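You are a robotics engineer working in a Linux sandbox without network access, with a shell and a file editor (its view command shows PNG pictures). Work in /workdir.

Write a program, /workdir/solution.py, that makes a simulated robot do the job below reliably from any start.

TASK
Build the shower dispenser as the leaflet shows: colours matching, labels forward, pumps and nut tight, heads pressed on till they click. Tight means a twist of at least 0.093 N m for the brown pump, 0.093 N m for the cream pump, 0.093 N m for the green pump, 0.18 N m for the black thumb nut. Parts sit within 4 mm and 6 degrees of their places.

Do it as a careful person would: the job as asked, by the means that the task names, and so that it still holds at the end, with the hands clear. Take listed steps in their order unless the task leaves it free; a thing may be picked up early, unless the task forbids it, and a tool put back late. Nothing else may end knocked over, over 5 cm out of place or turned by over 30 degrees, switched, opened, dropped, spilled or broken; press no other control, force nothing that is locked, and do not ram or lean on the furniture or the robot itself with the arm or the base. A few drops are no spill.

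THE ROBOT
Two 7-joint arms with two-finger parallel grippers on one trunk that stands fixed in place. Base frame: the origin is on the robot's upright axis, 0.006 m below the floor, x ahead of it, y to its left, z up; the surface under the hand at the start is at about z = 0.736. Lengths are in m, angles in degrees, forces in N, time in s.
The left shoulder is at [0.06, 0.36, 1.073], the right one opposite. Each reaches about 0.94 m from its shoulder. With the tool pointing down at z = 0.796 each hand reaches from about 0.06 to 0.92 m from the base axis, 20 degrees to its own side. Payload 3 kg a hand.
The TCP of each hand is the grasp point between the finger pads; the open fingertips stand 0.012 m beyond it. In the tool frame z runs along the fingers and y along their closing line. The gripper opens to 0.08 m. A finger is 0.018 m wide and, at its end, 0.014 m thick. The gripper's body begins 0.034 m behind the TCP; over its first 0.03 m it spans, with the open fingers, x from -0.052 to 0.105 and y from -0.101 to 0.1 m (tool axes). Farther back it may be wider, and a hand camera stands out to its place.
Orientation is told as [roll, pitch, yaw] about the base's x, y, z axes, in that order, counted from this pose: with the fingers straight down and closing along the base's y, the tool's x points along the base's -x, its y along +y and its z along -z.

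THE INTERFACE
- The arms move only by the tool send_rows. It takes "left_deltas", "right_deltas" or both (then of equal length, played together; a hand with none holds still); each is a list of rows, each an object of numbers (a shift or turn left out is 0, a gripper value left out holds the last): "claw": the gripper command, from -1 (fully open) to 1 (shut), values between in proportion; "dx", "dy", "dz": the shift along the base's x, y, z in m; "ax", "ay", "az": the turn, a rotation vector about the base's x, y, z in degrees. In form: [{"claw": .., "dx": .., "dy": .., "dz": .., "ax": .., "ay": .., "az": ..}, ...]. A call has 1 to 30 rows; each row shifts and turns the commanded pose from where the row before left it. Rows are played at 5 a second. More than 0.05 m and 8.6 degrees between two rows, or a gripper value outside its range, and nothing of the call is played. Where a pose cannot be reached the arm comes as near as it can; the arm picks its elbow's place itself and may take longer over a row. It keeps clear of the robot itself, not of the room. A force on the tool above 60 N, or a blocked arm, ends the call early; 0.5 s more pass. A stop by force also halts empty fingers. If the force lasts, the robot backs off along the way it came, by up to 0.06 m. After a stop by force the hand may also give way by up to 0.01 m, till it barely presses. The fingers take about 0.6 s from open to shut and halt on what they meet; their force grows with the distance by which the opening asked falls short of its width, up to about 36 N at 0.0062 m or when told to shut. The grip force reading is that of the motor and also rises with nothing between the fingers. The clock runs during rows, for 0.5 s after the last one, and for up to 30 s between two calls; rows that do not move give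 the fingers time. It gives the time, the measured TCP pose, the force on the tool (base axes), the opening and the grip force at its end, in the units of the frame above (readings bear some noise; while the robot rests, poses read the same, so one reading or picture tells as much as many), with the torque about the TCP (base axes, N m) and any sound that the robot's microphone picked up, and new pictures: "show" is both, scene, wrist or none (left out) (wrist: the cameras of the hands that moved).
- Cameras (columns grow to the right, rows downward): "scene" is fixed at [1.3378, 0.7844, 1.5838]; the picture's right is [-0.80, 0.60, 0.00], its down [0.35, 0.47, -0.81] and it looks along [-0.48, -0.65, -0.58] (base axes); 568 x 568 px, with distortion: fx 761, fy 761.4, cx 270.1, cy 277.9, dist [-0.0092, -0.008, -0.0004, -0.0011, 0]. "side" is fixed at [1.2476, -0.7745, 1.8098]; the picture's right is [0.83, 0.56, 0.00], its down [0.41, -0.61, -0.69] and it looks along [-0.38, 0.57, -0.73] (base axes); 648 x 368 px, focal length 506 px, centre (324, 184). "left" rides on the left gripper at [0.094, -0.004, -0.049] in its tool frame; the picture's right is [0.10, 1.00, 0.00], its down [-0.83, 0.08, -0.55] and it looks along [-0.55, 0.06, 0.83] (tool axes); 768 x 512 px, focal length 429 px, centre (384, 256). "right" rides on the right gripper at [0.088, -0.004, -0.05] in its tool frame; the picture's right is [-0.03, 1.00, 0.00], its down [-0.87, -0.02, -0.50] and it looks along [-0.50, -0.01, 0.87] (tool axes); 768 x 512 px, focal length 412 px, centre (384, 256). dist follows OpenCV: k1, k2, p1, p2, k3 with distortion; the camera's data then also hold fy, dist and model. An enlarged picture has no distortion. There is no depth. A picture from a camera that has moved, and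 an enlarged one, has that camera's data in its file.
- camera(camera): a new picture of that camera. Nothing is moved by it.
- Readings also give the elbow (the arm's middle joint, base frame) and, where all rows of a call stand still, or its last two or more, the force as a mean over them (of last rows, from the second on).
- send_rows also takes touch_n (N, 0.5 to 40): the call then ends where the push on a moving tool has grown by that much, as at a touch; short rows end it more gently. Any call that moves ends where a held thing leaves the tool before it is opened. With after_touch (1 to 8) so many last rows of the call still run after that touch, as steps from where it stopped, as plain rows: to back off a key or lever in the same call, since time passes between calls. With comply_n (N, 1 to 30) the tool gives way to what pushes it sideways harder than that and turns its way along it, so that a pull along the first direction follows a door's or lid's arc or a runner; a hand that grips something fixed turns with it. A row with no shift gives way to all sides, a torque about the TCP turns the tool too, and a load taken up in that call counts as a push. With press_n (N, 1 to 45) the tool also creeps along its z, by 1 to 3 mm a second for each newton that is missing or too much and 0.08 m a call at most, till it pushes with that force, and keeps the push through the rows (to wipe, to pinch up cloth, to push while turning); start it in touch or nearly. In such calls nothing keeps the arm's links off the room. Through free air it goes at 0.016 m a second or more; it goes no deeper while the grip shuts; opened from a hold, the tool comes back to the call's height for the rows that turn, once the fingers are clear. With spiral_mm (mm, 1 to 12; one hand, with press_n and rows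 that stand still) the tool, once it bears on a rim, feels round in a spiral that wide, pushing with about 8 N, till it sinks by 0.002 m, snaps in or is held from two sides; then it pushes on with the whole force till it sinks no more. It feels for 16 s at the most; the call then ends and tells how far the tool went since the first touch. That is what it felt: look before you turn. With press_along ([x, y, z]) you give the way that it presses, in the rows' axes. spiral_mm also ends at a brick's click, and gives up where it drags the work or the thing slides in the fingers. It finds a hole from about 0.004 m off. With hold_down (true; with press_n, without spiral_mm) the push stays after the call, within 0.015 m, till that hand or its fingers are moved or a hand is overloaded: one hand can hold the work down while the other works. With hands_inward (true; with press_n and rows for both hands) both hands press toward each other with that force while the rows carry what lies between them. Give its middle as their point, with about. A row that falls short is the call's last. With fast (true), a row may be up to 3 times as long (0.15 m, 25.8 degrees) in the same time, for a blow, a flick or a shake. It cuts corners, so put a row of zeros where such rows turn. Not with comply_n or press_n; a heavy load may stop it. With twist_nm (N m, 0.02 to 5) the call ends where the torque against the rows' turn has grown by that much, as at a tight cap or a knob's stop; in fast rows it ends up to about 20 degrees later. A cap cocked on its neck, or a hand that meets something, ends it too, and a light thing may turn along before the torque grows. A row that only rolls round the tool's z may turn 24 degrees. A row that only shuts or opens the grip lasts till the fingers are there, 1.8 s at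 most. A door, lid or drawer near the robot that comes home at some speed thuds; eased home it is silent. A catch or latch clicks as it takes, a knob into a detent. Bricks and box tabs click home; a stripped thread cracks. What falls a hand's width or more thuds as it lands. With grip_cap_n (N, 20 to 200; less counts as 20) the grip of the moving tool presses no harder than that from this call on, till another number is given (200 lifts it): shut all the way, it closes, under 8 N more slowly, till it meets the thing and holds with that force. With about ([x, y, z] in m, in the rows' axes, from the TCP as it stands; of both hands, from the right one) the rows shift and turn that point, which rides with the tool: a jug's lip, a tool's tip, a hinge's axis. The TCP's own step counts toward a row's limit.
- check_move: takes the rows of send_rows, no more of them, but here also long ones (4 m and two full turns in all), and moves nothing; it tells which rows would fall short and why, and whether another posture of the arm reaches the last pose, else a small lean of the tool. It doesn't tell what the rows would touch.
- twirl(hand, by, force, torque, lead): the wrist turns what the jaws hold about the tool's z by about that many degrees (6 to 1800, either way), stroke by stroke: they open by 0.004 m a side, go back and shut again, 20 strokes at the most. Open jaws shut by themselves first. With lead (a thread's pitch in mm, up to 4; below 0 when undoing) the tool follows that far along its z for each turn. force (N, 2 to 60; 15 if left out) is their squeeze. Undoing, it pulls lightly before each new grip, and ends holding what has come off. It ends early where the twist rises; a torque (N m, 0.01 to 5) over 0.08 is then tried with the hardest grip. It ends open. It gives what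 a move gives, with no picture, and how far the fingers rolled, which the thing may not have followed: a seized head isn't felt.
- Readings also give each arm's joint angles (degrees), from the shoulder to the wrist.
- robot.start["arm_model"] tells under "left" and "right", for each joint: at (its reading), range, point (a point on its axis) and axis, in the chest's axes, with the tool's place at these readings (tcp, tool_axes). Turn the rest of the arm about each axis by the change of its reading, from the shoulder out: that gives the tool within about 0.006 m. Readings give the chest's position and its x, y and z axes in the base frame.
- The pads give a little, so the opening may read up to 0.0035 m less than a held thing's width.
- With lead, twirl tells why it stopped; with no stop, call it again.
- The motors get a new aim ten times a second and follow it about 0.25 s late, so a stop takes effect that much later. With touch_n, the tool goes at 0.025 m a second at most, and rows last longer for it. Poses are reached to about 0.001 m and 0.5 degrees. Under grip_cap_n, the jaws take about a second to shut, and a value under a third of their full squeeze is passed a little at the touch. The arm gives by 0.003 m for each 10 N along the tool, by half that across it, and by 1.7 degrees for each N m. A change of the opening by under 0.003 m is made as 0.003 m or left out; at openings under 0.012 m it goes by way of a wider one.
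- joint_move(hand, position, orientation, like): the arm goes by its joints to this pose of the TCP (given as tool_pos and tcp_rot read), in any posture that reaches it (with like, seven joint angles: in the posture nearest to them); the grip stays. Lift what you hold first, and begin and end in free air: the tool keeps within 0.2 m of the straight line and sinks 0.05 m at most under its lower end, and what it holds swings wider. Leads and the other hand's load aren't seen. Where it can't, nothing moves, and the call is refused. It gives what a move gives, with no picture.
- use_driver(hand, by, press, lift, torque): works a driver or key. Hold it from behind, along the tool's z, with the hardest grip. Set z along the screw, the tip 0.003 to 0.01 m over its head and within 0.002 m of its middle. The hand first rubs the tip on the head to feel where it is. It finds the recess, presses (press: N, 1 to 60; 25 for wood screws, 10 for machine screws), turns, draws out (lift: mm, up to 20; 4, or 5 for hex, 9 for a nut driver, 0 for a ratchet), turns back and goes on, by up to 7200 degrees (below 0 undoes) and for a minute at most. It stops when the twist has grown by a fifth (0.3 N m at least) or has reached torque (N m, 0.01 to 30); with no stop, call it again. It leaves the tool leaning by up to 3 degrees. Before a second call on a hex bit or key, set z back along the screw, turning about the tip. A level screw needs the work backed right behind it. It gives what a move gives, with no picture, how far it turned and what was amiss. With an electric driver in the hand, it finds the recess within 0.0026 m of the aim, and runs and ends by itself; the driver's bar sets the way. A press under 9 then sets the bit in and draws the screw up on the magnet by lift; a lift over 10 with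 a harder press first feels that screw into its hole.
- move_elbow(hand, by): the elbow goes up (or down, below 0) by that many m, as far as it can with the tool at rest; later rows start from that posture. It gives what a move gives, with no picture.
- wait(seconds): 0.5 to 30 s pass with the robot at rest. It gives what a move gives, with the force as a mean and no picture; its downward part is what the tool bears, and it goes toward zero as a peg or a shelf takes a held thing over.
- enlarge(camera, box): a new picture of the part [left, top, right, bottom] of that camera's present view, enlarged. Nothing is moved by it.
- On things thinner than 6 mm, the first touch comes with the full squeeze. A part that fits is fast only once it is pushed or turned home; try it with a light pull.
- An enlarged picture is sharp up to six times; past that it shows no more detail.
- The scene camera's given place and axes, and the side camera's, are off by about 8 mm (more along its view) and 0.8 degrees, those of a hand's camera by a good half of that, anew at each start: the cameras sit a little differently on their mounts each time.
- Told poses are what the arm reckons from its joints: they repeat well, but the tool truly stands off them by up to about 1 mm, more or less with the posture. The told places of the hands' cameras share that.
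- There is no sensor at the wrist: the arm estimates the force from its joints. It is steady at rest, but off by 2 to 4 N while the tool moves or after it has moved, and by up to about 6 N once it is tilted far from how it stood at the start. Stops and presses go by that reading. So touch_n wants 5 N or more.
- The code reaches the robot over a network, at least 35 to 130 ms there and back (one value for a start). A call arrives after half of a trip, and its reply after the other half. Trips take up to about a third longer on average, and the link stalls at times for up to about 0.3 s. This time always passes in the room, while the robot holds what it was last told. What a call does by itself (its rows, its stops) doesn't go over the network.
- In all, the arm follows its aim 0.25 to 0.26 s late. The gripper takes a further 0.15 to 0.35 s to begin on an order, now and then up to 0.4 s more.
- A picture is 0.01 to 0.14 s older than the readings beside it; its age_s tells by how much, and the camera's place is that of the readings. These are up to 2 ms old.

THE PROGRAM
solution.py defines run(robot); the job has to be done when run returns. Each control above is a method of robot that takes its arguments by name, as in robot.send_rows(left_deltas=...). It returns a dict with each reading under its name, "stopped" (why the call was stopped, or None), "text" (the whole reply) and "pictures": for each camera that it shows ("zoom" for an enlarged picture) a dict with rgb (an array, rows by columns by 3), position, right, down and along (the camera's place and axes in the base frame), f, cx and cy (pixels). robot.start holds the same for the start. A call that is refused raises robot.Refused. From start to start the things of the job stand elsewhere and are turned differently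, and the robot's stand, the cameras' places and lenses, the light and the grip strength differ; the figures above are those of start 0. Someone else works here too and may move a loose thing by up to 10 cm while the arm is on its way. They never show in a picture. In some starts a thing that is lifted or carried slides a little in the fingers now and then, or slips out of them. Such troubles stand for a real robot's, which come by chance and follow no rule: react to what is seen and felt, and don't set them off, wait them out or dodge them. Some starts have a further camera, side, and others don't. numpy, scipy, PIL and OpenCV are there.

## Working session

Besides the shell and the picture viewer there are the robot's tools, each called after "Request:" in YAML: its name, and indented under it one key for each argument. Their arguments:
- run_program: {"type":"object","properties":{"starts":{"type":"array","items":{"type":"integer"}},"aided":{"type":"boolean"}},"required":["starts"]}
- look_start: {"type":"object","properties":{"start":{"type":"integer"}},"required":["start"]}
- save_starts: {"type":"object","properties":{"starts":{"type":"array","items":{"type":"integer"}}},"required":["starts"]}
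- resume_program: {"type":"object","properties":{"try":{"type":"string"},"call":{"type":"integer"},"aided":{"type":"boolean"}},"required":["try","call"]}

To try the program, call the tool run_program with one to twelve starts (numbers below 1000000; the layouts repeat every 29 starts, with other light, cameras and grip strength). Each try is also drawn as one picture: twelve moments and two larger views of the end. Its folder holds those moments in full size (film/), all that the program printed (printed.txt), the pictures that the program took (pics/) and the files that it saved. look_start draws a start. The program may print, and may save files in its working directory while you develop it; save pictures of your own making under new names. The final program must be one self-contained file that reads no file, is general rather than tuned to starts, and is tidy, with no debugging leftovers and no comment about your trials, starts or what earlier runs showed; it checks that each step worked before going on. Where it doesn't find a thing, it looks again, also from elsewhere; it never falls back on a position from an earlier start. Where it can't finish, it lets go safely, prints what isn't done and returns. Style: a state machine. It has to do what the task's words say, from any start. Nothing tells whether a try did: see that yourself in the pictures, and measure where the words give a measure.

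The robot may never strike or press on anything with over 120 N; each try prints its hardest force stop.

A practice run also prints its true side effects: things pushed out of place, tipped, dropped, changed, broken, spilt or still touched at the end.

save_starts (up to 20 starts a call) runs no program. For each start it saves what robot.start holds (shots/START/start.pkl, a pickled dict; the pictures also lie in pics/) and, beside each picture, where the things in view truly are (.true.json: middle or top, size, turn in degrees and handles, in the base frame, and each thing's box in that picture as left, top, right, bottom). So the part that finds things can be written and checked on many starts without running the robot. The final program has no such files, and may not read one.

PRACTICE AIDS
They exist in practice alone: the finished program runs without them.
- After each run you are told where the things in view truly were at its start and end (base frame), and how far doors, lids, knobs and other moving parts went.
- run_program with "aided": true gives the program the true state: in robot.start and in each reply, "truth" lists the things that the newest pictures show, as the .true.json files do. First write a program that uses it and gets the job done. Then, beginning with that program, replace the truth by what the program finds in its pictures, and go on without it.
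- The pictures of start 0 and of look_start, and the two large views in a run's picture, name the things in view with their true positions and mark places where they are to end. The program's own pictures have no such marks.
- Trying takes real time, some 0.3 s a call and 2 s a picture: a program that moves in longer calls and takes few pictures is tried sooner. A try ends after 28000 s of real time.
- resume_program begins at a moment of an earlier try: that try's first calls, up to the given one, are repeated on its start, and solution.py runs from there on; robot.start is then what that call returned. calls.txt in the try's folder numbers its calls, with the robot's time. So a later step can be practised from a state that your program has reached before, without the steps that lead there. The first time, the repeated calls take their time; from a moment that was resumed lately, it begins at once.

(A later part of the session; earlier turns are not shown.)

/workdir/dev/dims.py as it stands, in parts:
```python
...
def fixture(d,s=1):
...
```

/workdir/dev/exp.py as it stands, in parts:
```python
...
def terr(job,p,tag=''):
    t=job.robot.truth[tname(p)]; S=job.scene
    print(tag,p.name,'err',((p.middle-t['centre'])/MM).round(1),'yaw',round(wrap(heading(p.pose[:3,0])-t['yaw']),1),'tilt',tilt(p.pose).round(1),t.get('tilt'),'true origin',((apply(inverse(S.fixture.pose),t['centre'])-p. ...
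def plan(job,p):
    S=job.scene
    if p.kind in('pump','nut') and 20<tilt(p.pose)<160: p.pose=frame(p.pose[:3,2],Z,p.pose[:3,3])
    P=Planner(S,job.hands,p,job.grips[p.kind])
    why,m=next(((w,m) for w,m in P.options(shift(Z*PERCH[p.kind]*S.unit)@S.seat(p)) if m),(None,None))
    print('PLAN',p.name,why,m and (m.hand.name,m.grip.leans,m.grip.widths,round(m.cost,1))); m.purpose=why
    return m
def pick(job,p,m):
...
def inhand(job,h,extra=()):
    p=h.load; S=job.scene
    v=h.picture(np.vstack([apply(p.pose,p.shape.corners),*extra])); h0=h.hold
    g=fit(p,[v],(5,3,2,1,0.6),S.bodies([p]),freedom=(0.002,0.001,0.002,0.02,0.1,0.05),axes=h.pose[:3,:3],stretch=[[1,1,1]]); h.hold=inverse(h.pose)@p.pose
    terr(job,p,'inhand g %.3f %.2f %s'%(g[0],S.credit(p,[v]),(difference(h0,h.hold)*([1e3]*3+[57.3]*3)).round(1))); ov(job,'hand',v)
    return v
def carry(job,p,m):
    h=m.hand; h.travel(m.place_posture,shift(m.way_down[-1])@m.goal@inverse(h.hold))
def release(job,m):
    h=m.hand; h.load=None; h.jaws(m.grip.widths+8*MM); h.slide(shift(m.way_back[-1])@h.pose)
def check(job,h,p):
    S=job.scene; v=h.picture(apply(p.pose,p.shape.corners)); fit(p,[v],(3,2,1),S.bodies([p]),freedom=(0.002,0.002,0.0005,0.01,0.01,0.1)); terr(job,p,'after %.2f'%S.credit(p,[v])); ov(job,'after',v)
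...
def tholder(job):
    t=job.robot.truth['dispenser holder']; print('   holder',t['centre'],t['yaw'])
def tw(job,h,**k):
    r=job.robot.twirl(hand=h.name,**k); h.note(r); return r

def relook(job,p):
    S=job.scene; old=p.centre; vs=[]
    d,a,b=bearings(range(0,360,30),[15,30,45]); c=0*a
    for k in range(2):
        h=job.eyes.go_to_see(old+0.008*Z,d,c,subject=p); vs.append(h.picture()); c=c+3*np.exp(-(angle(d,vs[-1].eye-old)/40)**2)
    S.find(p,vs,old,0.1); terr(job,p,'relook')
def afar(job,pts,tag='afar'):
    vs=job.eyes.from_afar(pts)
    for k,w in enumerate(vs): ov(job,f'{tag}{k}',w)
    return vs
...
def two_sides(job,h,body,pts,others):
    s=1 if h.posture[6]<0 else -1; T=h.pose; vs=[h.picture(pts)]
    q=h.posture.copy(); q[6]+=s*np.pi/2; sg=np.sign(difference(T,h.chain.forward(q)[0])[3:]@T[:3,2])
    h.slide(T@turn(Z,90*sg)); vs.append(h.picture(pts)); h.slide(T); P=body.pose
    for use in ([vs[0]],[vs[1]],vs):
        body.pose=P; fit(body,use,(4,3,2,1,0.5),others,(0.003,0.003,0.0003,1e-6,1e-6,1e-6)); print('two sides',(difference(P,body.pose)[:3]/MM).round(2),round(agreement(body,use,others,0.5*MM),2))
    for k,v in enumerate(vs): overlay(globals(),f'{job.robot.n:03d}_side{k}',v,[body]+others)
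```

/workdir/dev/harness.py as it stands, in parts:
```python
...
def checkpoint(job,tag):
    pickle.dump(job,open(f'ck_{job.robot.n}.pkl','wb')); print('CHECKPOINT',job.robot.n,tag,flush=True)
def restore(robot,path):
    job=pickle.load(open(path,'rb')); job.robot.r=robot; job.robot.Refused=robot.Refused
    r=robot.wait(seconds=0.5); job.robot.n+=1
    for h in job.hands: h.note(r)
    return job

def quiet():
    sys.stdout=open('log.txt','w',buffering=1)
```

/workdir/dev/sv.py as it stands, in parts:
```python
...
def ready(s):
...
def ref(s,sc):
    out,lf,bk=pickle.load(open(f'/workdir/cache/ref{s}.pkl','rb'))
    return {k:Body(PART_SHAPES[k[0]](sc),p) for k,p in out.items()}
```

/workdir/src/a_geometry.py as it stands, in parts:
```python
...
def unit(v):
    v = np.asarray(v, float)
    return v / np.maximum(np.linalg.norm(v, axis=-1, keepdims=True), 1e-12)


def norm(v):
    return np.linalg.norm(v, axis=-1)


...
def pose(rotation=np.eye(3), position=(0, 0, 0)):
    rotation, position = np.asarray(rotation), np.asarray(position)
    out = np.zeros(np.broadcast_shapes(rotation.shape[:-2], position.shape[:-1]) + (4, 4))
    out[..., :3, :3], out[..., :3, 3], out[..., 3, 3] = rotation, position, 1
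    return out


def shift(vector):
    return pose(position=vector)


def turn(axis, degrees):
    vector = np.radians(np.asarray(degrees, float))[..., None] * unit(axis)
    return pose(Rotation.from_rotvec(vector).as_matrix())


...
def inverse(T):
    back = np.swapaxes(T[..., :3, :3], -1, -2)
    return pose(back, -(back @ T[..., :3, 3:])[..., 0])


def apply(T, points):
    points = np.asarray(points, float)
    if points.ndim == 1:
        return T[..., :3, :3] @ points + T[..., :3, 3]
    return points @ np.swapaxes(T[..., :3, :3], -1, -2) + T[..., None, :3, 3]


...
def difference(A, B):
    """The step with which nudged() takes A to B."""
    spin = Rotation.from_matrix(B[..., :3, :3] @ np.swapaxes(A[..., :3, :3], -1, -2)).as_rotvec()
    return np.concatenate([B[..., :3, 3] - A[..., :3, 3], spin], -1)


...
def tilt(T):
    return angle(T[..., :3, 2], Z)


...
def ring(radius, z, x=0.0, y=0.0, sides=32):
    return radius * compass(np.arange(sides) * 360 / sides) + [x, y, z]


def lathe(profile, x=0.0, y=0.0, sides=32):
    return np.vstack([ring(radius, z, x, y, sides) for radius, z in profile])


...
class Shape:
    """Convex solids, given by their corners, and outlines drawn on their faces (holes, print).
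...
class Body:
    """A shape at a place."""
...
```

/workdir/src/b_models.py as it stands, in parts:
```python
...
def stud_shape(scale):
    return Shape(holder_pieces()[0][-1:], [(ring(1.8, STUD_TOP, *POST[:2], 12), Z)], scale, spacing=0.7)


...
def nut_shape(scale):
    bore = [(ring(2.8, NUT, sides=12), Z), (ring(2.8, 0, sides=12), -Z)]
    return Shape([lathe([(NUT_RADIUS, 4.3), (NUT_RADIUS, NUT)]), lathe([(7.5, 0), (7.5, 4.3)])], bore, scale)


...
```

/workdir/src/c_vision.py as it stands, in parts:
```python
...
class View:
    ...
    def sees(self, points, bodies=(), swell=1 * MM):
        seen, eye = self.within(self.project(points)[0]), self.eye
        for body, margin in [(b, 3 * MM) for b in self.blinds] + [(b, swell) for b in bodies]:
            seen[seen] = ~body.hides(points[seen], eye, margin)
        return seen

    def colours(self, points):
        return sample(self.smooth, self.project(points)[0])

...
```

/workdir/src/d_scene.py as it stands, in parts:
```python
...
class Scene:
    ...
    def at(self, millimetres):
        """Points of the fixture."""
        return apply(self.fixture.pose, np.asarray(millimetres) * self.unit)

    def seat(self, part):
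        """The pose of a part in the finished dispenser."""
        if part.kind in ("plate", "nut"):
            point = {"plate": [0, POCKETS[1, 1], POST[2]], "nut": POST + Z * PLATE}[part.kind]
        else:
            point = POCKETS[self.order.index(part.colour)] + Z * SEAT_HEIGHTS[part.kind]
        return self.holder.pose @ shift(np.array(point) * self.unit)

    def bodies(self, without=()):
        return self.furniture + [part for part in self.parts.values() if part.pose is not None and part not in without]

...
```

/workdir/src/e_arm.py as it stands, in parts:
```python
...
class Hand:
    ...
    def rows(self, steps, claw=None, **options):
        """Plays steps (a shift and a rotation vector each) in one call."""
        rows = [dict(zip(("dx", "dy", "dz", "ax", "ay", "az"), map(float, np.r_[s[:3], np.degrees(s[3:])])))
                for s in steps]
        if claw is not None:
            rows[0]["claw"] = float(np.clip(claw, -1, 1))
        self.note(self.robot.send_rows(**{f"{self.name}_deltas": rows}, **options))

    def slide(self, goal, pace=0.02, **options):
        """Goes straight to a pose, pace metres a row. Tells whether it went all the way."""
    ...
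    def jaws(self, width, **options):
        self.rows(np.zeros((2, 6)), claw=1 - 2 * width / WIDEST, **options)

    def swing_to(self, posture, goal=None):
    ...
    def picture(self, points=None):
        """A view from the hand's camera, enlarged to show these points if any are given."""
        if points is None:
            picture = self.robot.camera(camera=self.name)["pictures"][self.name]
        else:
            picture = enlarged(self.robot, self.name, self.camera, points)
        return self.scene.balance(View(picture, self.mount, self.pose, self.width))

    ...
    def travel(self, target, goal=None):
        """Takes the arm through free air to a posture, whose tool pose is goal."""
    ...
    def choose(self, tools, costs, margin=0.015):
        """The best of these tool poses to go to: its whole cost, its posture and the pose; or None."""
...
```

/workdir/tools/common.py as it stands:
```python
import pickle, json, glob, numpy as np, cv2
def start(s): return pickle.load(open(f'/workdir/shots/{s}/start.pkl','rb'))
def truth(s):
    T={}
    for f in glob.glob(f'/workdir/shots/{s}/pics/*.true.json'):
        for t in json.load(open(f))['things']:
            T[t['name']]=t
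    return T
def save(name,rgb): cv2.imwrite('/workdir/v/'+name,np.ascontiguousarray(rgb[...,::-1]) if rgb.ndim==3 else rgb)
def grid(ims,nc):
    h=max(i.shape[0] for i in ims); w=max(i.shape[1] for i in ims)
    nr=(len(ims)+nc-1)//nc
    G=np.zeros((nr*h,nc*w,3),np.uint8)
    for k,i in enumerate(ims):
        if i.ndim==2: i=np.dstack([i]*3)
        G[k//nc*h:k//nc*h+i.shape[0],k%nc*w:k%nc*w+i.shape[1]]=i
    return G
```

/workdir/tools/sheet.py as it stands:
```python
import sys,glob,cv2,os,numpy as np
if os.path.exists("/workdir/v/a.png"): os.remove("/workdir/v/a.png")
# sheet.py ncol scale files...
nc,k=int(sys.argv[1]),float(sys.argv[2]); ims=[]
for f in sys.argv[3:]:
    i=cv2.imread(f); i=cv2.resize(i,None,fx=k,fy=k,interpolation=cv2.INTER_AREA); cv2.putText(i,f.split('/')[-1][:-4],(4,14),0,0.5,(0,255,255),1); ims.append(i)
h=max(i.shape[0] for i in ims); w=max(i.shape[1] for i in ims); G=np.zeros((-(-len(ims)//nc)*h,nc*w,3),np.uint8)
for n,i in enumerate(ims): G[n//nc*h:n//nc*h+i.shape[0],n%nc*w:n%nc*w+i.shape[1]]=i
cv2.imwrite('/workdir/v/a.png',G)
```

```bash
cd /workdir && cat > solution.py <<'E'
import sys; sys.path[:0]=['/workdir/src','/workdir/dev']
from exp import *
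def fine(h,goal,tag=''):
    o=[]
    for k in range(6):
        e=difference(h.pose,goal); o.append((e[:3]/MM).round(1).tolist())
        if norm(e[:2])<0.15*MM and abs(e[2])<0.5*MM: break
        h.rows([e])
    print('fine',tag,*o)
def pecks(job,h,tool,top,offs):
    for o in offs:
        d=tool[:3,:2]@o*MM
        h.slide(shift(Z*(tool[2,3]+(top+1.2)*MM-h.pose[2,3]))@h.pose); fine(h,shift(d+Z*(top+1.2)*MM)@tool)
        h.rows([np.r_[0,0,-1.1*MM,0,0,0]]*4,touch_n=6)
        print('PECK',o,((h.pose[:3,3]-tool[:3,3])@tool[:3,:3]/MM).round(1),h.force)
def run(robot):
    quiet(); job=restore(robot,'/workdir/runs/018_start28/ck_240.pkl'); S=job.scene; R=S.holder.pose[:3,:3]
    p=S.parts['nut','black']; p.shape=nut_shape(S.unit/MM); p.core=(p.shape.solids[0].min(0)+p.shape.solids[0].max(0))/2
    S.holder.pose=shift([0.002,-0.002,0])@S.holder.pose
    p=S.parts['head','cream']; relook(job,p); S.order=('cream','brown','green')
    m=plan(job,p); h=m.hand; pick(job,p,m); carry(job,p,m); q=S.parts['pump','brown']; v=inhand(job,h,[apply(q.pose,q.shape.solids[2])]); tholder(job)
    P=h.pose; c=np.zeros(3)
    for d in [0*X]*2+[.2*X]*6+[-.2*X]*6+[.2*Y]*6+[-.2*Y]*6+[-2*Z]*3+[2*Z]*3:
        h.rows([np.r_[d*MM,0,0,0]]); c+=d; print('STEP',c.round(1),(difference(P,h.pose)*([1e3]*3+[57.3]*3)).round(1))
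    stem=Body(Shape([lathe([(3.15, BOSS_TOP), (3.15, STEM_TOP - 0.5), (2.65, STEM_TOP)], sides=12)],[(ring(2.65,STEM_TOP),Z)],S.unit/MM,0.7),shift([0.002,-0.002,0])@q.pose)
    two_sides(job,h,stem,np.vstack([apply(p.pose,p.shape.corners),apply(stem.pose,stem.shape.corners)]),[p])
    m.goal[:2,3]=stem.pose[:2,3]; job.move=m; checkpoint(job,'head above')
    tool=shift(-Z*PERCH['head']*S.unit)@m.goal@inverse(h.hold); h.slide(shift(Z*0.013)@tool)
    pecks(job,h,tool,10.5,[(0,0),(.5,0),(1,0),(1.5,0),(-.5,0),(-1,0),(-1.5,0),(0,.5),(0,1),(0,-.5),(0,-1),(0,0)]); inhand(job,h,[apply(q.pose,q.shape.solids[2])]); tholder(job)
    checkpoint(job,'head on')
E
```

```text
(no output)
```

Request:
resume_program:
  try: "018_start28"
  call: 240
  aided: true

```text
start 28: the program ran to its end; ended at 586 s after 144 calls; force stops 0; side effects: shower set head1 is still touched; picture: runs/021_start28/film.png
truly, at the start (base frame, m): brown dispenser bottle middle [0.641, -0.174, 0.786], turned -52.0 degrees; cream dispenser bottle middle [0.523, -0.285, 0.777], turned 54.0 degrees; green dispenser bottle middle [0.638, -0.255, 0.786], turned -67.0 degrees; lock plate middle [0.845, -0.228, 0.748], turned 122.0 degrees; brown pump middle [0.769, 0.056, 0.755], turned 144.0 degrees; cream pump middle [0.646, 0.111, 0.755], turned 50.0 degrees; green pump middle [0.665, 0.196, 0.755], turned -104.0 degrees; black thumb nut middle [0.758, 0.179, 0.748], turned 142.0 degrees; brown pump head middle [0.56, 0.117, 0.75], turned -11.0 degrees; cream pump head middle [0.709, 0.29, 0.75], turned -162.0 degrees; green pump head middle [0.555, 0.237, 0.75], turned -126.0 degrees; dispenser holder middle [0.667, -0.027, 0.8], turned 92.0 degrees; shower dispenser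 leaflet middle [0.419, -0.026, 0.862], turned 87.0 degrees; dispenser work board middle [0.696, -0.026, 0.77], turned 92.0 degrees; blue pyjama top middle [0.642, -0.586, 0.768], its own corners (two of the hem, then the upper outer ends) [[0.635, -0.507, 0.738], [0.645, -0.579, 0.737], [0.545, -0.638, 0.737], [0.717, -0.529, 0.737]], the middle of its top edge [0.621, -0.671, 0.741], 21% lying open
truly, at the end (base frame, m): brown dispenser bottle middle [0.682, -0.089, 0.793], turned 92.0 degrees; cream dispenser bottle middle [0.68, -0.028, 0.793], turned 92.0 degrees; green dispenser bottle middle [0.678, 0.033, 0.793], turned 92.0 degrees; lock plate middle [0.663, -0.028, 0.85], turned 93.0 degrees; brown pump middle [0.682, -0.089, 0.816], turned -175.0 degrees; cream pump middle [0.651, 0.108, 0.754], turned -28.0 degrees; green pump middle [0.67, 0.193, 0.754], turned -26.0 degrees; black thumb nut middle [0.76, 0.179, 0.748], turned 143.0 degrees; brown pump head middle [0.562, 0.115, 0.75], turned -11.0 degrees; cream pump head middle [0.695, -0.089, 0.875], turned 91.0 degrees; green pump head middle [0.557, 0.235, 0.75], turned -125.0 degrees; dispenser holder middle [0.669, -0.029, 0.8], turned 92.0 degrees; dispenser work board middle [0.699, -0.027, 0.77], turned 92.0 degrees; shower dispenser leaflet middle [0.419, -0.026, 0.862], turned 87.0 degrees
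```

```bash
cd /workdir; cut -c1-230 runs/021_start28/log.txt | grep -v "send_.*| $"; python tools/sheet.py 3 0.6 runs/021_start28/ov/*
```

```text
relook cream head err [ 0.3 -0.3  0.1] yaw -0.2 tilt 1.9 0 true origin [321.1 -39.4  -0.2]
PLAN cream head seat ('left', 0.0, 0.023713241529015636, 1.0)
before cream head err [ 0.3 -0.3  0.1] yaw -0.2 tilt 1.9 0 true origin [321.1 -39.4  -0.2]
hover 0.76 cream head err [ 0.3 -0.5  0.2] yaw -0.1 tilt 1.9 0 true origin [321.1 -39.4  -0.2]
inhand g 1.015 0.27 [ 0.3 -0.   0.4 -0.5  1.1 -1.1] cream head err [-0.1 -0.6  0. ] yaw 1.0 tilt 1.7 0 true origin [321.1 -39.4  60.8]
inhand g 1.014 0.64 [ 0.1  0.4 -0.1 -0.2  0.   0.1] cream head err [-0.1 -0.1  0.7] yaw 0.8 tilt 0.1 2 true origin [-64.5 -13.2 155.3]
   holder [0.669, -0.029, 0.8] 92.0
STEP [0. 0. 0.] [ 0.3  0.1  1.   0.  -0.  -0.4]
STEP [0. 0. 0.] [ 0.3  0.1  1.   0.  -0.  -0.4]
STEP [0.2 0.  0. ] [ 0.3  0.1  1.   0.  -0.  -0.4]
STEP [0.4 0.  0. ] [ 1.2  0.6  1.  -0.   0.  -0.5]
STEP [0.6 0.  0. ] [ 1.1  0.5  1.1 -0.   0.  -0.5]
STEP [0.8 0.  0. ] [ 1.1  0.5  1.1 -0.   0.  -0.5]
STEP [1. 0. 0.] [ 1.1  0.5  1.1 -0.   0.  -0.5]
STEP [1.2 0.  0. ] [ 1.1  0.5  1.1 -0.   0.  -0.5]
STEP [1. 0. 0.] [ 1.1  0.5  1.1 -0.   0.  -0.5]
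STEP [0.8 0.  0. ] [ 1.1  0.5  1.1 -0.   0.  -0.5]
STEP [0.6 0.  0. ] [ 1.1  0.5  1.1 -0.   0.  -0.5]
STEP [0.4 0.  0. ] [ 1.1  0.5  1.1 -0.   0.  -0.5]
STEP [0.2 0.  0. ] [ 1.1  0.5  1.1 -0.   0.  -0.5]
STEP [0. 0. 0.] [ 0.1  0.   1.1 -0.   0.  -0.5]
STEP [0.  0.2 0. ] [ 0.1  0.1  1.  -0.   0.  -0.5]
STEP [0.  0.4 0. ] [ 0.1  0.1  1.  -0.   0.  -0.5]
STEP [0.  0.6 0. ] [ 0.2  0.5  0.8  0.  -0.  -0.4]
STEP [0.  0.8 0. ] [ 0.1  0.6  0.6 -0.   0.  -0.5]
STEP [0. 1. 0.] [ 0.2  0.6  0.6 -0.   0.  -0.5]
STEP [0.  1.2 0. ] [ 0.2  0.6  0.6 -0.   0.  -0.5]
STEP [0. 1. 0.] [ 0.2  0.6  0.6 -0.   0.  -0.5]
STEP [0.  0.8 0. ] [ 0.1  0.6  0.6 -0.   0.  -0.5]
STEP [0.  0.6 0. ] [ 0.2  0.6  0.6 -0.   0.  -0.5]
STEP [0.  0.4 0. ] [ 0.2  0.6  0.6 -0.   0.  -0.5]
STEP [0.  0.2 0. ] [ 0.2  0.6  0.6 -0.   0.  -0.5]
STEP [0. 0. 0.] [ 0.2  0.6  0.6 -0.   0.  -0.5]
STEP [ 0.  0. -2.] [ 0.4  0.5 -1.9 -0.   0.  -0.5]
STEP [ 0.  0. -4.] [ 0.1  0.6 -3.8 -0.   0.  -0.5]
STEP [ 0.  0. -6.] [ 0.2  0.6 -5.9 -0.   0.  -0.5]
STEP [ 0.  0. -4.] [ 0.1  0.6 -3.7 -0.   0.  -0.5]
STEP [ 0.  0. -2.] [ 0.1  0.7 -1.6 -0.   0.  -0.5]
STEP [0. 0. 0.] [ 0.3  0.5  0.4 -0.   0.  -0.5]
two sides [1.11 1.79 0.01] 0.68
two sides [-0.97  1.94  0.  ] 0.69
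two sides [-0.2   0.92 -1.27] 0.64
CHECKPOINT 296 head above
fine  [-0.4, -0.2, 0.5] [-0.5, -0.2, 0.3] [0.3, 0.0, -0.8] [0.3, 0.0, 0.7] [0.6, -0.1, -0.2] [-0.6, 0.5, -0.7]
PECK (0, 0) [ 0.4 -0.  -6.7] [ 0.7 -0.8  0. ]
fine  [0.0, -0.1, -0.1]
PECK (0.5, 0) [ 0.1 -0.1 -7.7] [ 0.2 -1.1  0. ]
fine  [0.7, 0.2, 0.1] [-0.4, -0.3, 0.2] [0.5, 0.3, -0.1] [0.4, 0.0, 0.4] [-0.4, -0.7, -0.4] [-0.0, 0.9, -0.3]
PECK (1, 0) [ 1.3 -1.1 -6.8] [-0.1 -0.7  0.3]
fine  [0.4, -0.6, -0.3] [-0.1, 0.2, -0.4] [-0.0, 0.1, 0.6] [-0.1, 0.5, -0.3] [0.6, -0.5, -0.1] [-0.0, 0.7, 0.8]
PECK (1.5, 0) [  2.2  -0.4 -10.6] [-1.1  0.7  5.2]
fine  [-2.7, -1.6, 1.1] [0.1, 0.1, 2.4] [0.1, -0.1, -0.8] [0.2, 0.1, 0.7] [0.2, -0.0, -0.7] [0.2, -0.0, -0.2]
PECK (-0.5, 0) [-0.5 -0.4 -6.9] [ 0.6 -0.6  0.4]
fine  [-0.5, -0.4, -0.0] [-0.2, -0.2, 0.3] [-0.2, -0.1, 0.1] [0.5, 0.3, -0.7] [-0.1, -0.4, 0.9] [0.1, 1.1, -0.6]
PECK (-1, 0) [-0.7  0.1 -7.6] [ 0.3 -0.7 -0.4]
fine  [-0.7, -0.8, 0.3] [0.1, -0.3, 0.6] [-0.1, -0.1, -0.9] [-0.2, 0.8, 0.8] [0.0, -0.2, -0.7] [0.2, -0.0, 0.5]
PECK (-1.5, 0) [-1.9 -0.2 -7.2] [ 1.3 -0.3 -0.5]
fine  [1.6, -0.1, 0.2] [-0.1, 0.4, -0.1] [0.2, -0.3, 0.0] [-0.7, 0.2, -0.2] [0.7, -0.3, -0.3] [-0.4, 0.0, -0.1]
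PECK (0, 0.5) [-0.5  0.6 -7. ] [ 1.7 -0.6 -0.2]
fine  [0.5, -0.0, 0.4] [-0.3, -0.7, 0.0] [0.5, 1.1, 0.0] [-0.2, -0.4, 0.0] [0.0, -0.3, -0.4] [-0.2, -0.2, 0.2]
PECK (0, 1) [-0.3  0.5 -7.6] [ 0.   0.2 -0.4]
fine  [-0.6, 1.0, 0.4] [-0.3, 0.2, -0.0] [-0.3, 0.2, -0.1] [0.5, 0.8, -0.1] [-0.1, -0.6, -0.4] [0.2, -0.4, 0.6]
PECK (0, -0.5) [ 0.  -0.  -7.8] [ 1.3 -0.8 -1.7]
fine  [-0.7, 0.8, 0.5] [0.7, 0.5, -1.0] [-0.4, -0.8, 0.9] [-0.0, 0.6, 0.4] [0.6, -0.3, -0.2] [-0.7, -0.0, -0.1]
PECK (0, -1) [-0.3 -1.5 -7.3] [1.  0.2 0.1]
fine  [0.7, -1.0, -0.3] [0.4, 0.0, 0.2] [-0.0, 0.0, -0.4]
PECK (0, 0) [-0.3  0.4 -7.5] [0.6 0.5 1.3]
inhand g 1.018 0.63 [ 0.2 -0.2  0.3 -0.3 -0.1 -0.7] cream head err [0.1 0.2 0.3] yaw 1.1 tilt 0.6 2 true origin [-63.5 -13.2 126.9]
   holder [0.669, -0.029, 0.8] 92.0
CHECKPOINT 384 head on
```

```bash
cd /workdir && cat > solution.py <<'E'
import sys; sys.path[:0]=['/workdir/src','/workdir/dev']
from exp import *
def pecks(job,h,tool,top,offs):
    h.swing_to(h.posture,shift(Z*(top+2)*MM)@tool); c=np.zeros(3); z=tool[2,3]+(top+2)*MM
    for o in offs:
        d=tool[:3,:2]@o*MM
        h.rows([np.r_[0,0,z-h.pose[2,3],0,0,0],np.zeros(6),np.r_[d-c,0,0,0],np.zeros(6)]); c=d; a=(h.pose[:3,3]-tool[:3,3])@tool[:3,:3]/MM
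        h.rows([np.r_[0,0,-1.5*MM,0,0,0]]*4,touch_n=6)
        print('PECK',o,a.round(1),((h.pose[:3,3]-tool[:3,3])@tool[:3,:3]/MM).round(1),h.force)
def run(robot):
    quiet(); job=restore(robot,'/workdir/runs/021_start28/ck_384.pkl'); S=job.scene; R=S.holder.pose[:3,:3]
    p=S.parts['head','cream']; m=job.move; h=m.hand; q=S.parts['pump','brown']
    tool=shift(-Z*PERCH['head']*S.unit)@m.goal@inverse(h.hold)
    for n in (5,10,15,20,25,30,35,44):
        h.rows(np.zeros((6,6)),press_n=n); print('PRESS',n,((h.pose[:3,3]-tool[:3,3])@R/MM).round(1),h.force); t=h.text; inhand(job,h,[apply(q.pose,q.shape.solids[2])])
        if 'click' in t: break
    release(job,m); check(job,h,p); afar(job,apply(p.pose,p.shape.corners)); tholder(job)
    p=S.parts['nut','black']; relook(job,p)
    m=plan(job,p); h=m.hand; pick(job,p,m); carry(job,p,m); v=inhand(job,h,[S.at(POST)[None]])
    stud=Body(stud_shape(S.unit/MM),S.holder.pose)
    two_sides(job,h,stud,np.vstack([apply(p.pose,p.shape.corners),apply(stud.pose,stud.shape.corners)]),[p,S.parts['plate','steel']])
    m.goal=shift(difference(S.holder.pose,stud.pose)[:3])@m.goal; S.holder.pose=stud.pose
    tool=shift(-Z*PERCH['nut']*S.unit)@m.goal@inverse(h.hold)
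    pecks(job,h,tool,13,[(0,0),(.5,0),(1,0),(1.5,0),(-.5,0),(-1,0),(-1.5,0),(0,.5),(0,1),(0,1.5),(0,-.5),(0,-1),(0,-1.5),(0,0)]); inhand(job,h,[S.at(POST)[None]]); tholder(job)
    job.move=m; checkpoint(job,'nut on')
    if h.pose[2,3]-tool[2,3]>0.011: return
    h.slide(tool,0.002,touch_n=6); print('perch',(h.pose[2,3]-tool[2,3])/S.unit)
    for t in (0.22,0.22,0.3,0.4,0.5,0.7):
        r=tw(job,h,by=1800,force=20,torque=t,lead=1); h.picture(); terr(job,p,'twirl'); tholder(job); print((difference(tool,h.pose)*([1e3]*3+[57.3]*3)).round(1),tilt(h.pose))
E
```

```text
(no output)
```

Request:
resume_program:
  try: "021_start28"
  call: 384
  aided: true

```text
start 28: the program ran to its end; ended at 680 s after 74 calls; force stops 0; side effects: shower set nut is still touched; picture: runs/022_start28/film.png
truly, at the start (base frame, m): brown dispenser bottle middle [0.641, -0.174, 0.786], turned -52.0 degrees; cream dispenser bottle middle [0.523, -0.285, 0.777], turned 54.0 degrees; green dispenser bottle middle [0.638, -0.255, 0.786], turned -67.0 degrees; lock plate middle [0.845, -0.228, 0.748], turned 122.0 degrees; brown pump middle [0.769, 0.056, 0.755], turned 144.0 degrees; cream pump middle [0.646, 0.111, 0.755], turned 50.0 degrees; green pump middle [0.665, 0.196, 0.755], turned -104.0 degrees; black thumb nut middle [0.758, 0.179, 0.748], turned 142.0 degrees; brown pump head middle [0.56, 0.117, 0.75], turned -11.0 degrees; cream pump head middle [0.709, 0.29, 0.75], turned -162.0 degrees; green pump head middle [0.555, 0.237, 0.75], turned -126.0 degrees; dispenser holder middle [0.667, -0.027, 0.8], turned 92.0 degrees; shower dispenser leaflet middle [0.419, -0.026, 0.862], turned 87.0 degrees; dispenser work board middle [0.696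, -0.026, 0.77], turned 92.0 degrees; blue pyjama top middle [0.642, -0.586, 0.768], its own corners (two of the hem, then the upper outer ends) [[0.635, -0.507, 0.738], [0.645, -0.579, 0.737], [0.545, -0.638, 0.737], [0.717, -0.529, 0.737]], the middle of its top edge [0.621, -0.671, 0.741], 21% lying open
truly, at the end (base frame, m): brown dispenser bottle middle [0.678, -0.09, 0.793], turned 92.0 degrees; cream dispenser bottle middle [0.676, -0.028, 0.793], turned 91.0 degrees; green dispenser bottle middle [0.675, 0.032, 0.793], turned 92.0 degrees; lock plate middle [0.658, -0.027, 0.851], turned 92.0 degrees; brown pump middle [0.678, -0.09, 0.816], turned -175.0 degrees; cream pump middle [0.652, 0.108, 0.754], turned -28.0 degrees; green pump middle [0.67, 0.193, 0.754], turned -26.0 degrees; black thumb nut middle [0.634, -0.03, 0.866], turned 110.0 degrees; brown pump head middle [0.562, 0.115, 0.75], turned -11.0 degrees; cream pump head middle [0.692, -0.09, 0.866], turned 90.0 degrees; green pump head middle [0.557, 0.235, 0.75], turned -125.0 degrees; dispenser holder middle [0.666, -0.029, 0.8], turned 92.0 degrees; dispenser work board middle [0.699, -0.028, 0.77], turned 92.0 degrees; shower dispenser leaflet middle [0.419, -0.026, 0.862], turned 87.0 degrees
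```

```bash
cd /workdir; cut -c1-290 runs/022_start28/log.txt | grep -v "send_.*| $"; python tools/sheet.py 3 0.55 runs/021_start28/ov/*side* runs/022_start28/ov/{*afar*,*after*,*side0*}
```

```text
PRESS 5 [ 0.1 -0.6  1. ] [2.  0.4 2.1]
inhand g 1.017 0.61 [-0.4 -0.2 -0.5 -0.3 -0.   0.1] cream head err [0.1 0.5 0.7] yaw 1.1 tilt 0.9 2 true origin [-63.5 -13.2 120.8]
PRESS 10 [-0.  -0.8  0.9] [ 1.   0.8 10.4]
inhand g 1.016 0.62 [ 0.1  0.3 -0.  -0.2 -0.2  0.2] cream head err [-0.4  0.1  0.6] yaw 0.9 tilt 1.2 2 true origin [-63.5 -14.2 120.8]
PRESS 15 [-0.5 -1.1  1.1] [ 0.7  1.6 15.3]
inhand g 1.016 0.63 [ 0.3  0.4  0.2 -0.2  0.1 -0.3] cream head err [0.4 0.5 0.6] yaw 1.2 tilt 1.6 2 true origin [-64.5 -14.2 120.8]
PRESS 20 [-0.7 -1.4  1.1] [ 0.5  1.5 20.9]
inhand g 1.015 0.67 [-0.1  0.1 -0.2 -0.3 -0.1 -0.3] cream head err [0.7 0.3 0.9] yaw 1.6 tilt 2.1 2 true origin [-64.5 -14.2 120.8]
PRESS 25 [-1.3 -1.9  0.9] [-0.6  2.5 25. ]
inhand g 1.016 0.64 [-0.1  0.  -0.1 -0.3 -0.1 -0. ] cream head err [ 0.1 -0.2  0.8] yaw 1.6 tilt 2.5 2 true origin [-64.6 -15.2 120.8]
PRESS 30 [-1.5 -2.4  0.7] [-1.   2.5 30. ]
inhand g 1.016 0.64 [-0.1 -0.1 -0.  -0.1 -0.6 -0. ] cream head err [-0.4 -0.3  0.6] yaw 1.6 tilt 2.9 2 true origin [-64.6 -16.2 120.8]
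PRESS 35 [-2.  -2.9  0.2] [-1.9  4.5 36. ]
inhand g 1.024 0.62 [-0.1  0.2 -0.2 -0.1 -0.4 -0.6] cream head err [0.3 0.2 0.2] yaw 1.2 tilt 3.2 1 true origin [-65.6 -16.2 120.8]
PRESS 44 [-2.1 -3.4  0. ] [-3.7  5.  45.1]
inhand g 1.025 0.64 [-0.3 -0.1 -0.4 -0.2 -0.3 -0.1] cream head err [-0.5  0.   0.5] yaw 1.3 tilt 3.6 1 true origin [-65.6 -17.2 120.8]
after 0.58 cream head err [0.2 1.5 3. ] yaw 7.0 tilt 3.6 13 true origin [-64.6 -15.2 118.7]
   holder [0.67, -0.029, 0.8] 92.0
relook black nut err [ 0.2 -0.5  0.3] yaw -168.1 tilt 0.1 0 true origin [ 206.9 -100.3   -0.4]
PLAN black nut seat ('left', 0.0, 0.023221265563683362, 0.7)
before black nut err [ 0.2 -0.5  0.3] yaw -168.1 tilt 0.1 0 true origin [ 206.9 -100.3   -0.4]
hover 0.59 black nut err [-0.   0.2  0.3] yaw -169.0 tilt 0.1 0 true origin [ 206.9 -100.3   -0.4]
inhand g 1.025 0.68 [-0.1  0.  -0.1 -0.   0.6  0. ] black nut err [-0.3  0.2  0.2] yaw -167.9 tilt 0.7 0 true origin [ 206.9 -100.3   61.6]
inhand g 1.026 0.67 [ 0.1  0.8 -0.1  0.2  0.6 -0. ] black nut err [ 0.9  0.1 -0.1] yaw -168.0 tilt 0.7 1 true origin [ -3.8  34.8 144.9]
two sides [-1.86 -1.91  0.05] 0.43
two sides [ 0.45 -0.43  0.05] 0.55
two sides [ 0.12 -0.02  0.07] 0.48
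PECK (0, 0) [  0.1   0.4 -14.2] [ 0.3 -0.3 -7.3] [ 1.9  0.4 -1.6]
PECK (0.5, 0) [  0.2   0.1 -15.7] [  0.2   0.4 -13.8] [ 0.6 -1.3  0.1]
PECK (1, 0) [  1.2   0.5 -14.6] [  1.2   0.7 -13.4] [ 0.8 -0.7  0.7]
PECK (1.5, 0) [  1.2   0.7 -15. ] [  1.2   0.1 -13.6] [ 1.  -0.4 -0.2]
PECK (-0.5, 0) [ -0.9  -0.1 -14.8] [ -0.9   0.2 -13.4] [ 0.8 -0.8 -0.2]
PECK (-1, 0) [ -0.8   0.2 -14.9] [ -0.7   0.2 -13.5] [ 1.9 -0.4  0.1]
PECK (-1.5, 0) [ -1.8   0.  -14.6] [ -1.5   0.3 -13.5] [ 2.  -0.6  0.8]
PECK (0, 0.5) [  0.4   0.8 -14.9] [  0.1   1.1 -13.6] [ 1.4 -1.3  0. ]
PECK (0, 1) [  0.3   1.  -14.3] [  0.1   1.3 -13.4] [ 1.7 -1.1  0.2]
PECK (0, 1.5) [  0.3   1.4 -14.7] [  0.    1.5 -13.4] [ 0.7 -1.1  0.2]
PECK (0, -0.5) [ -0.3  -0.7 -14.9] [ -0.2  -0.5 -13.4] [ 0.2 -0.5  0.7]
PECK (0, -1) [ -0.2  -0.8 -15. ] [ -0.2  -0.5 -13.6] [ 0.2 -0.2  0.2]
PECK (0, -1.5) [  0.1  -1.3 -14.2] [  0.3  -1.2 -13.4] [ 1.  -1.2  0.9]
PECK (0, 0) [  0.    0.5 -14.9] [  0.3   0.7 -13.5] [ 0.6 -0.6 -0.2]
inhand g 1.027 0.64 [ 0.1 -0.3  0.2  0.1  1.3 -0. ] black nut err [ 0.7 -0.3  0.3] yaw -168.3 tilt 1.1 0 true origin [ -1.8  33.7 119.5]
   holder [0.666, -0.029, 0.8] 92.0
CHECKPOINT 458 nut on
```

View /workdir/v/a.png

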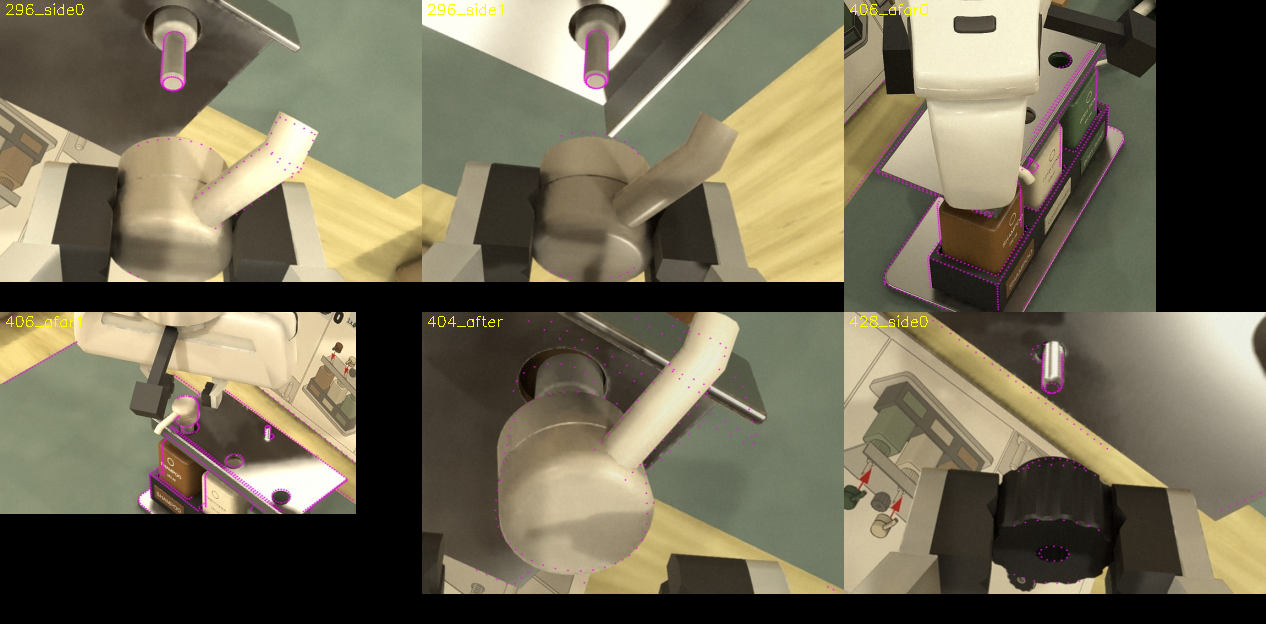

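```bash
cd /workdir && cat > solution.py <<'E'
import sys; sys.path[:0]=['/workdir/src','/workdir/dev']
from exp import *
def run(robot):
    quiet(); job=restore(robot,'/workdir/runs/022_start28/ck_458.pkl'); S=job.scene; R=S.holder.pose[:3,:3]
    p=S.parts['nut','black']; m=job.move; h=m.hand; h.slide(shift(0.02*Z)@h.pose); h.picture(); tholder(job)
    stud=Body(stud_shape(S.unit/MM),shift((job.robot.truth['dispenser holder']['centre']-np.array([0.6695,-0.029,0]))*[1,1,0])@S.holder.pose)
    two_sides(job,h,stud,np.vstack([apply(p.pose,p.shape.corners),apply(stud.pose,stud.shape.corners)]),[p,S.parts['plate','steel']])
    m.goal=shift(difference(S.holder.pose,stud.pose)[:3])@m.goal; S.holder.pose=stud.pose
    tool=shift(-Z*PERCH['nut']*S.unit)@m.goal@inverse(h.hold)
    h.swing_to(h.posture,shift(Z*15*MM)@tool); h.slide(tool,0.0015,touch_n=6); print('perch',(h.pose[2,3]-tool[2,3])/S.unit)
    if h.pose[2,3]-tool[2,3]>0.011: return
    for t in (0.22,0.22,0.3,0.4,0.5,0.7):
        r=tw(job,h,by=1800,force=20,torque=t,lead=1); h.picture(); terr(job,p,'twirl'); tholder(job); print((difference(tool,h.pose)*([1e3]*3+[57.3]*3)).round(1),tilt(h.pose),job.robot.truth['black thumb nut']['yaw'],np.degrees(h.posture[6]))
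    h.load=None; h.slide(shift(0.05*Z)@h.pose); p.pose=S.seat(p)
    p=S.parts['head','cream']; p.pose=S.seat(p); q=S.parts['pump','brown']
    tools=shift(0.045*Z)@S.seat(p)@turn(Z,[90,270])@pose(TOOL_DOWN); c=h.choose(tools,np.zeros(2),0.003); h.travel(*c[1:]); h.jaws(0.04)
    h.slide(shift(-0.03*Z)@c[2]); h.jaws(0); h.load=p; h.hold=inverse(h.pose)@p.pose; inhand(job,h,[apply(q.pose,q.shape.solids[2])]); T=h.pose
    for n in range(14):
        h.rows([np.r_[0,0,-1.5*MM,0,0,0]]); t=h.text; print('PRESS',(difference(T,h.pose)*([1e3]*3+[57.3]*3)).round(1),h.force)
        if h.force[2]>44: break
    inhand(job,h,[apply(q.pose,q.shape.solids[2])]); h.rows([np.r_[0,0,h.force[2]*0.3*MM,0,0,0]])
    h.load=None; h.jaws(0.04); h.slide(shift(0.04*Z)@h.pose); check(job,h,p)
E
```

```text
(no output)
```

Request:
resume_program:
  try: "022_start28"
  call: 458
  aided: true

```text
start 28: the program ran to its end; ended at 1012 s after 48 calls; force stops 0; side effects: the hand isn't clear of shower set head1; picture: runs/023_start28/film.png
truly, at the start (base frame, m): brown dispenser bottle middle [0.641, -0.174, 0.786], turned -52.0 degrees; cream dispenser bottle middle [0.523, -0.285, 0.777], turned 54.0 degrees; green dispenser bottle middle [0.638, -0.255, 0.786], turned -67.0 degrees; lock plate middle [0.845, -0.228, 0.748], turned 122.0 degrees; brown pump middle [0.769, 0.056, 0.755], turned 144.0 degrees; cream pump middle [0.646, 0.111, 0.755], turned 50.0 degrees; green pump middle [0.665, 0.196, 0.755], turned -104.0 degrees; black thumb nut middle [0.758, 0.179, 0.748], turned 142.0 degrees; brown pump head middle [0.56, 0.117, 0.75], turned -11.0 degrees; cream pump head middle [0.709, 0.29, 0.75], turned -162.0 degrees; green pump head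 middle [0.555, 0.237, 0.75], turned -126.0 degrees; dispenser holder middle [0.667, -0.027, 0.8], turned 92.0 degrees; shower dispenser leaflet middle [0.419, -0.026, 0.862], turned 87.0 degrees; dispenser work board middle [0.696, -0.026, 0.77], turned 92.0 degrees; blue pyjama top middle [0.642, -0.586, 0.768], its own corners (two of the hem, then the upper outer ends) [[0.635, -0.507, 0.738], [0.645, -0.579, 0.737], [0.545, -0.638, 0.737], [0.717, -0.529, 0.737]], the middle of its top edge [0.621, -0.671, 0.741], 21% lying open
truly, at the end (base frame, m): brown dispenser bottle middle [0.674, -0.09, 0.793], turned 90.0 degrees; cream dispenser bottle middle [0.673, -0.028, 0.793], turned 90.0 degrees; green dispenser bottle middle [0.673, 0.032, 0.793], turned 90.0 degrees; lock plate middle [0.654, -0.027, 0.852], turned 91.0 degrees; brown pump middle [0.674, -0.09, 0.816], turned -177.0 degrees; cream pump middle [0.652, 0.108, 0.754], turned -28.0 degrees; green pump middle [0.671, 0.192, 0.754], turned -26.0 degrees; black thumb nut middle [0.627, -0.029, 0.854], turned -48.0 degrees; cream pump head middle [0.688, -0.091, 0.867], turned 88.0 degrees; dispenser holder middle [0.662, -0.029, 0.8], turned 90.0 degrees; dispenser work board middle [0.699, -0.028, 0.77], turned 92.0 degrees; shower dispenser leaflet middle [0.419, -0.026, 0.862], turned 87.0 degrees
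```

```bash
cd /workdir; cut -c1-290 runs/023_start28/log.txt | grep -v "send_.*| $"; grep -B1 twirl runs/023_start28/calls.txt | tail -20 | tr '\n' ';'
```

```text
   holder [0.666, -0.029, 0.8] 92.0
two sides [-1.46 -0.06 -0.02] 0.4
two sides [0.19 0.29 0.09] 0.51
two sides [-0.36  0.89  0.19] 0.49
perch 7.236167802605503
   #468 l twirl  {by: 1800, force: 20, torque: 0.22, lead: 1} z 0.8662 F [0.4, 0.9, -1.1] Tz -0.05 w 34.9 g 0.0  | fingers rolled: 1010.0 strokes: 7
twirl black nut err [0.1 0.6 1. ] yaw 13.0 tilt 3.3 0 true origin [ -0.6  38.8 110.4]
   holder [0.665, -0.028, 0.8] 91.0
[  -1.3    0.8    4.8   -2.2   -3.2 -110.6] 178.25361154910672 178.0 -195.7
   #470 l twirl  {by: 1800, force: 20, torque: 0.22, lead: 1} z 0.8643 F [0.7, 1.1, 0.1] Tz -0.02 w 34.9 g 0.1  | fingers rolled: 900.0 strokes: 6
twirl black nut err [-0.3  0.2  1.1] yaw -167.4 tilt 2.7 0 true origin [ -0.6  38.8 108.3]
   holder [0.664, -0.028, 0.8] 91.0
[  -1.9    0.3    2.9   -0.5   -3.1 -111. ] 179.6394453793699 -2.0 -193.6
   #472 l twirl  {by: 1800, force: 20, torque: 0.3, lead: 1} z 0.8623 F [1.6, 0.7, -2.0] Tz -0.02 w 34.9 g 0.1 STOP the twist at the wrist rose to the torque asked for | fingers rolled: 371.0 strokes: 5
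twirl black nut err [ 0.4 -0.6  0.1] yaw 10.5 tilt 2.3 0 true origin [ -0.6  39.8 107.3]
   holder [0.663, -0.028, 0.8] 91.0
[-2.1 -0.4  0.9  2.3 -0.6 29.9] 179.5527871310586 -39.0 -64.2
   #474 l twirl  {by: 1800, force: 20, torque: 0.4, lead: 1} z 0.8628 F [0.2, 0.2, -0.2] Tz -0.12 w 35.2 g 0.1 STOP the twist at the wrist rose to the torque asked for | fingers rolled: 190.0 strokes: 4
twirl black nut err [ 0.8 -0.3  0.6] yaw 53.2 tilt 3.0 0 true origin [ -0.6  39.8 107.3]
   holder [0.663, -0.028, 0.8] 91.0
[-1.8 -0.2  1.4  3.2 -0.3 71.6] 179.40000000000006 -40.0 -25.6
   #476 l twirl  {by: 1800, force: 20, torque: 0.5, lead: 1} z 0.8639 F [0.8, -0.4, -0.2] Tz -0.11 w 35.3 g 0.1 STOP the twist at the wrist rose to the torque asked for | fingers rolled: 321.0 strokes: 4
twirl black nut err [-0.3  0.4  1.7] yaw -84.7 tilt 2.0 0 true origin [ -0.6  39.8 107.3]
   holder [0.663, -0.028, 0.8] 91.0
[ -2.8   0.4   2.5   0.8  -1.9 -71.3] 179.46148446205999 -45.0 -156.5
   #478 l twirl  {by: 1800, force: 20, torque: 0.7, lead: 1} z 0.8661 F [-0.1, -1.5, -1.2] Tz -0.02 w 35.9 g 0.0  | fingers rolled: 940.0 strokes: 6
twirl black nut err [-0.1 -0.6  3.9] yaw -121.5 tilt 2.5 0 true origin [  0.4  40.8 107.3]
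   holder [0.662, -0.028, 0.8] 90.0
[  -3.7    0.4    4.7    0.1   -2.9 -111.1] 179.7000000000007 -48.0 -193.1
inhand g 0.998 0.65 [-1.   0.2 -1.7  0.1 -5.8  1.8] cream head err [4.3 0.6 1.7] yaw 1.8 tilt 5.8 12 true origin [-64.3  -5.1 118.7]
PRESS [ 0.  -0.2 -0.1  0.  -0.1 -0. ] [ 1.1 -0.5  2.2]
PRESS [ 0.4 -0.4 -0.1 -0.1 -0.1 -0. ] [ 0.6 -0.1  5.7]
PRESS [ 0.7 -0.5  0.2 -0.1 -0.1 -0. ] [0.2 0.3 7.4]
PRESS [ 1.1 -0.5  0.2 -0.2 -0.2 -0. ] [-0.2  0.5 10.8]
PRESS [ 0.7 -0.5  0.1 -0.2 -0.3 -0. ] [ 0.4  0.3 11.9]
PRESS [ 1.  -0.5  0.1 -0.2 -0.3 -0. ] [-0.1  0.  13.7]
PRESS [ 1.5 -0.6  0.1 -0.3 -0.3 -0. ] [-0.1  1.1 16.8]
PRESS [ 1.6 -0.8  0.  -0.3 -0.4 -0. ] [-1.3  2.2 19.8]
PRESS [ 2.  -0.8  0.1 -0.3 -0.4 -0. ] [-1.3  2.4 21.1]
PRESS [ 2.3 -0.8  0.2 -0.4 -0.5 -0. ] [-1.8  1.7 24. ]
PRESS [ 2.4 -0.8  0.2 -0.5 -0.6 -0. ] [-2.   2.  25.2]
PRESS [ 2.3 -0.9  0.1 -0.5 -0.6 -0. ] [-1.7  3.  26.6]
PRESS [ 2.6 -1.  -0.1 -0.5 -0.6 -0. ] [-3.7  3.6 29.7]
PRESS [ 2.7 -1.  -0.2 -0.5 -0.7 -0. ] [-3.5  4.4 31.4]
inhand g 0.995 0.62 [-0.3 -0.2 -0.4 -0.2 -0.1  0.8] cream head err [4.8 0.6 2. ] yaw 1.0 tilt 5.3 11 true origin [-65.4  -7.1 118.7]
after 0.75 cream head err [1.  0.7 2.5] yaw 0.6 tilt 5.7 13 true origin [-65.3  -6.1 118.7]
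158 282.5 s twirl;--;162 283.1 s enlarge;163 312.7 s twirl;--;167 313.2 s enlarge;168 340.0 s twirl;--;467 692.1 s send_rows;468 752.9 s twirl;469 753.0 s camera;470 813.4 s twirl;471 813.5 s camera;472 856.9 s twirl;473 857.0 s camera;474 884.5 s twirl;475 884.6 s camera;476 914.2 s twirl;477 914.3 s camera;478 986.8 s twirl;
```

```bash
cd /workdir
cd dev && cat > t14.py <<'E'
from sv import *
def patch(S,b,k,v):
    face=b.pose@turn(Z,90*k); pts=apply(face,box(np.arange(-18,18.1,0.5),[-BOTTLE_HALF-0.2],np.arange(20,74,0.5))*S.unit)
    facing=-face[:3,1]@unit(v.eye-pts.mean(0)); res=facing*v.f/norm(v.eye-pts.mean(0))*MM
    if facing<0.2 or v.sees(pts[::37],S.bodies([b])).mean()<0.95: return None
    return v.colours(pts).reshape(73,-1,3),res
ims=[]
for s in map(int,sys.argv[1:]):
    S,views,T,st=ready(s); R=ref(s,S.unit/MM)
    for k,b in R.items(): S.parts[k[0],k[1] or {'plate':'steel','nut':'black'}[k[0]]].pose=b.pose
    for c in COLOURS:
        b=S.parts['bottle',c]; ps=[p for p in (patch(S,b,0,v) for v in views) if p]
        if ps: ims.append(cv2.resize(max(ps,key=lambda p:p[1])[0].transpose(1,0,2)[::-1].astype(np.uint8),None,fx=1.5,fy=1.5))
    pts=S.at(box(np.arange(-95,95,0.5),[-38.2],np.arange(4,44,0.5)))
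    v=max([v for v in views if v.sees(pts[::50]).all()],key=lambda v:-S.fixture.pose[:3,1]@unit(v.eye-pts.mean(0)))
    ims.append(cv2.resize(v.colours(pts).reshape(380,-1,3).astype(np.uint8),(109,162)))
save('a.png',grid(ims,12))
E
OPENBLAS_NUM_THREADS=1 python t14.py 0 1 2 3 5 6 7 8 9 12
```

```text
(no output)
```

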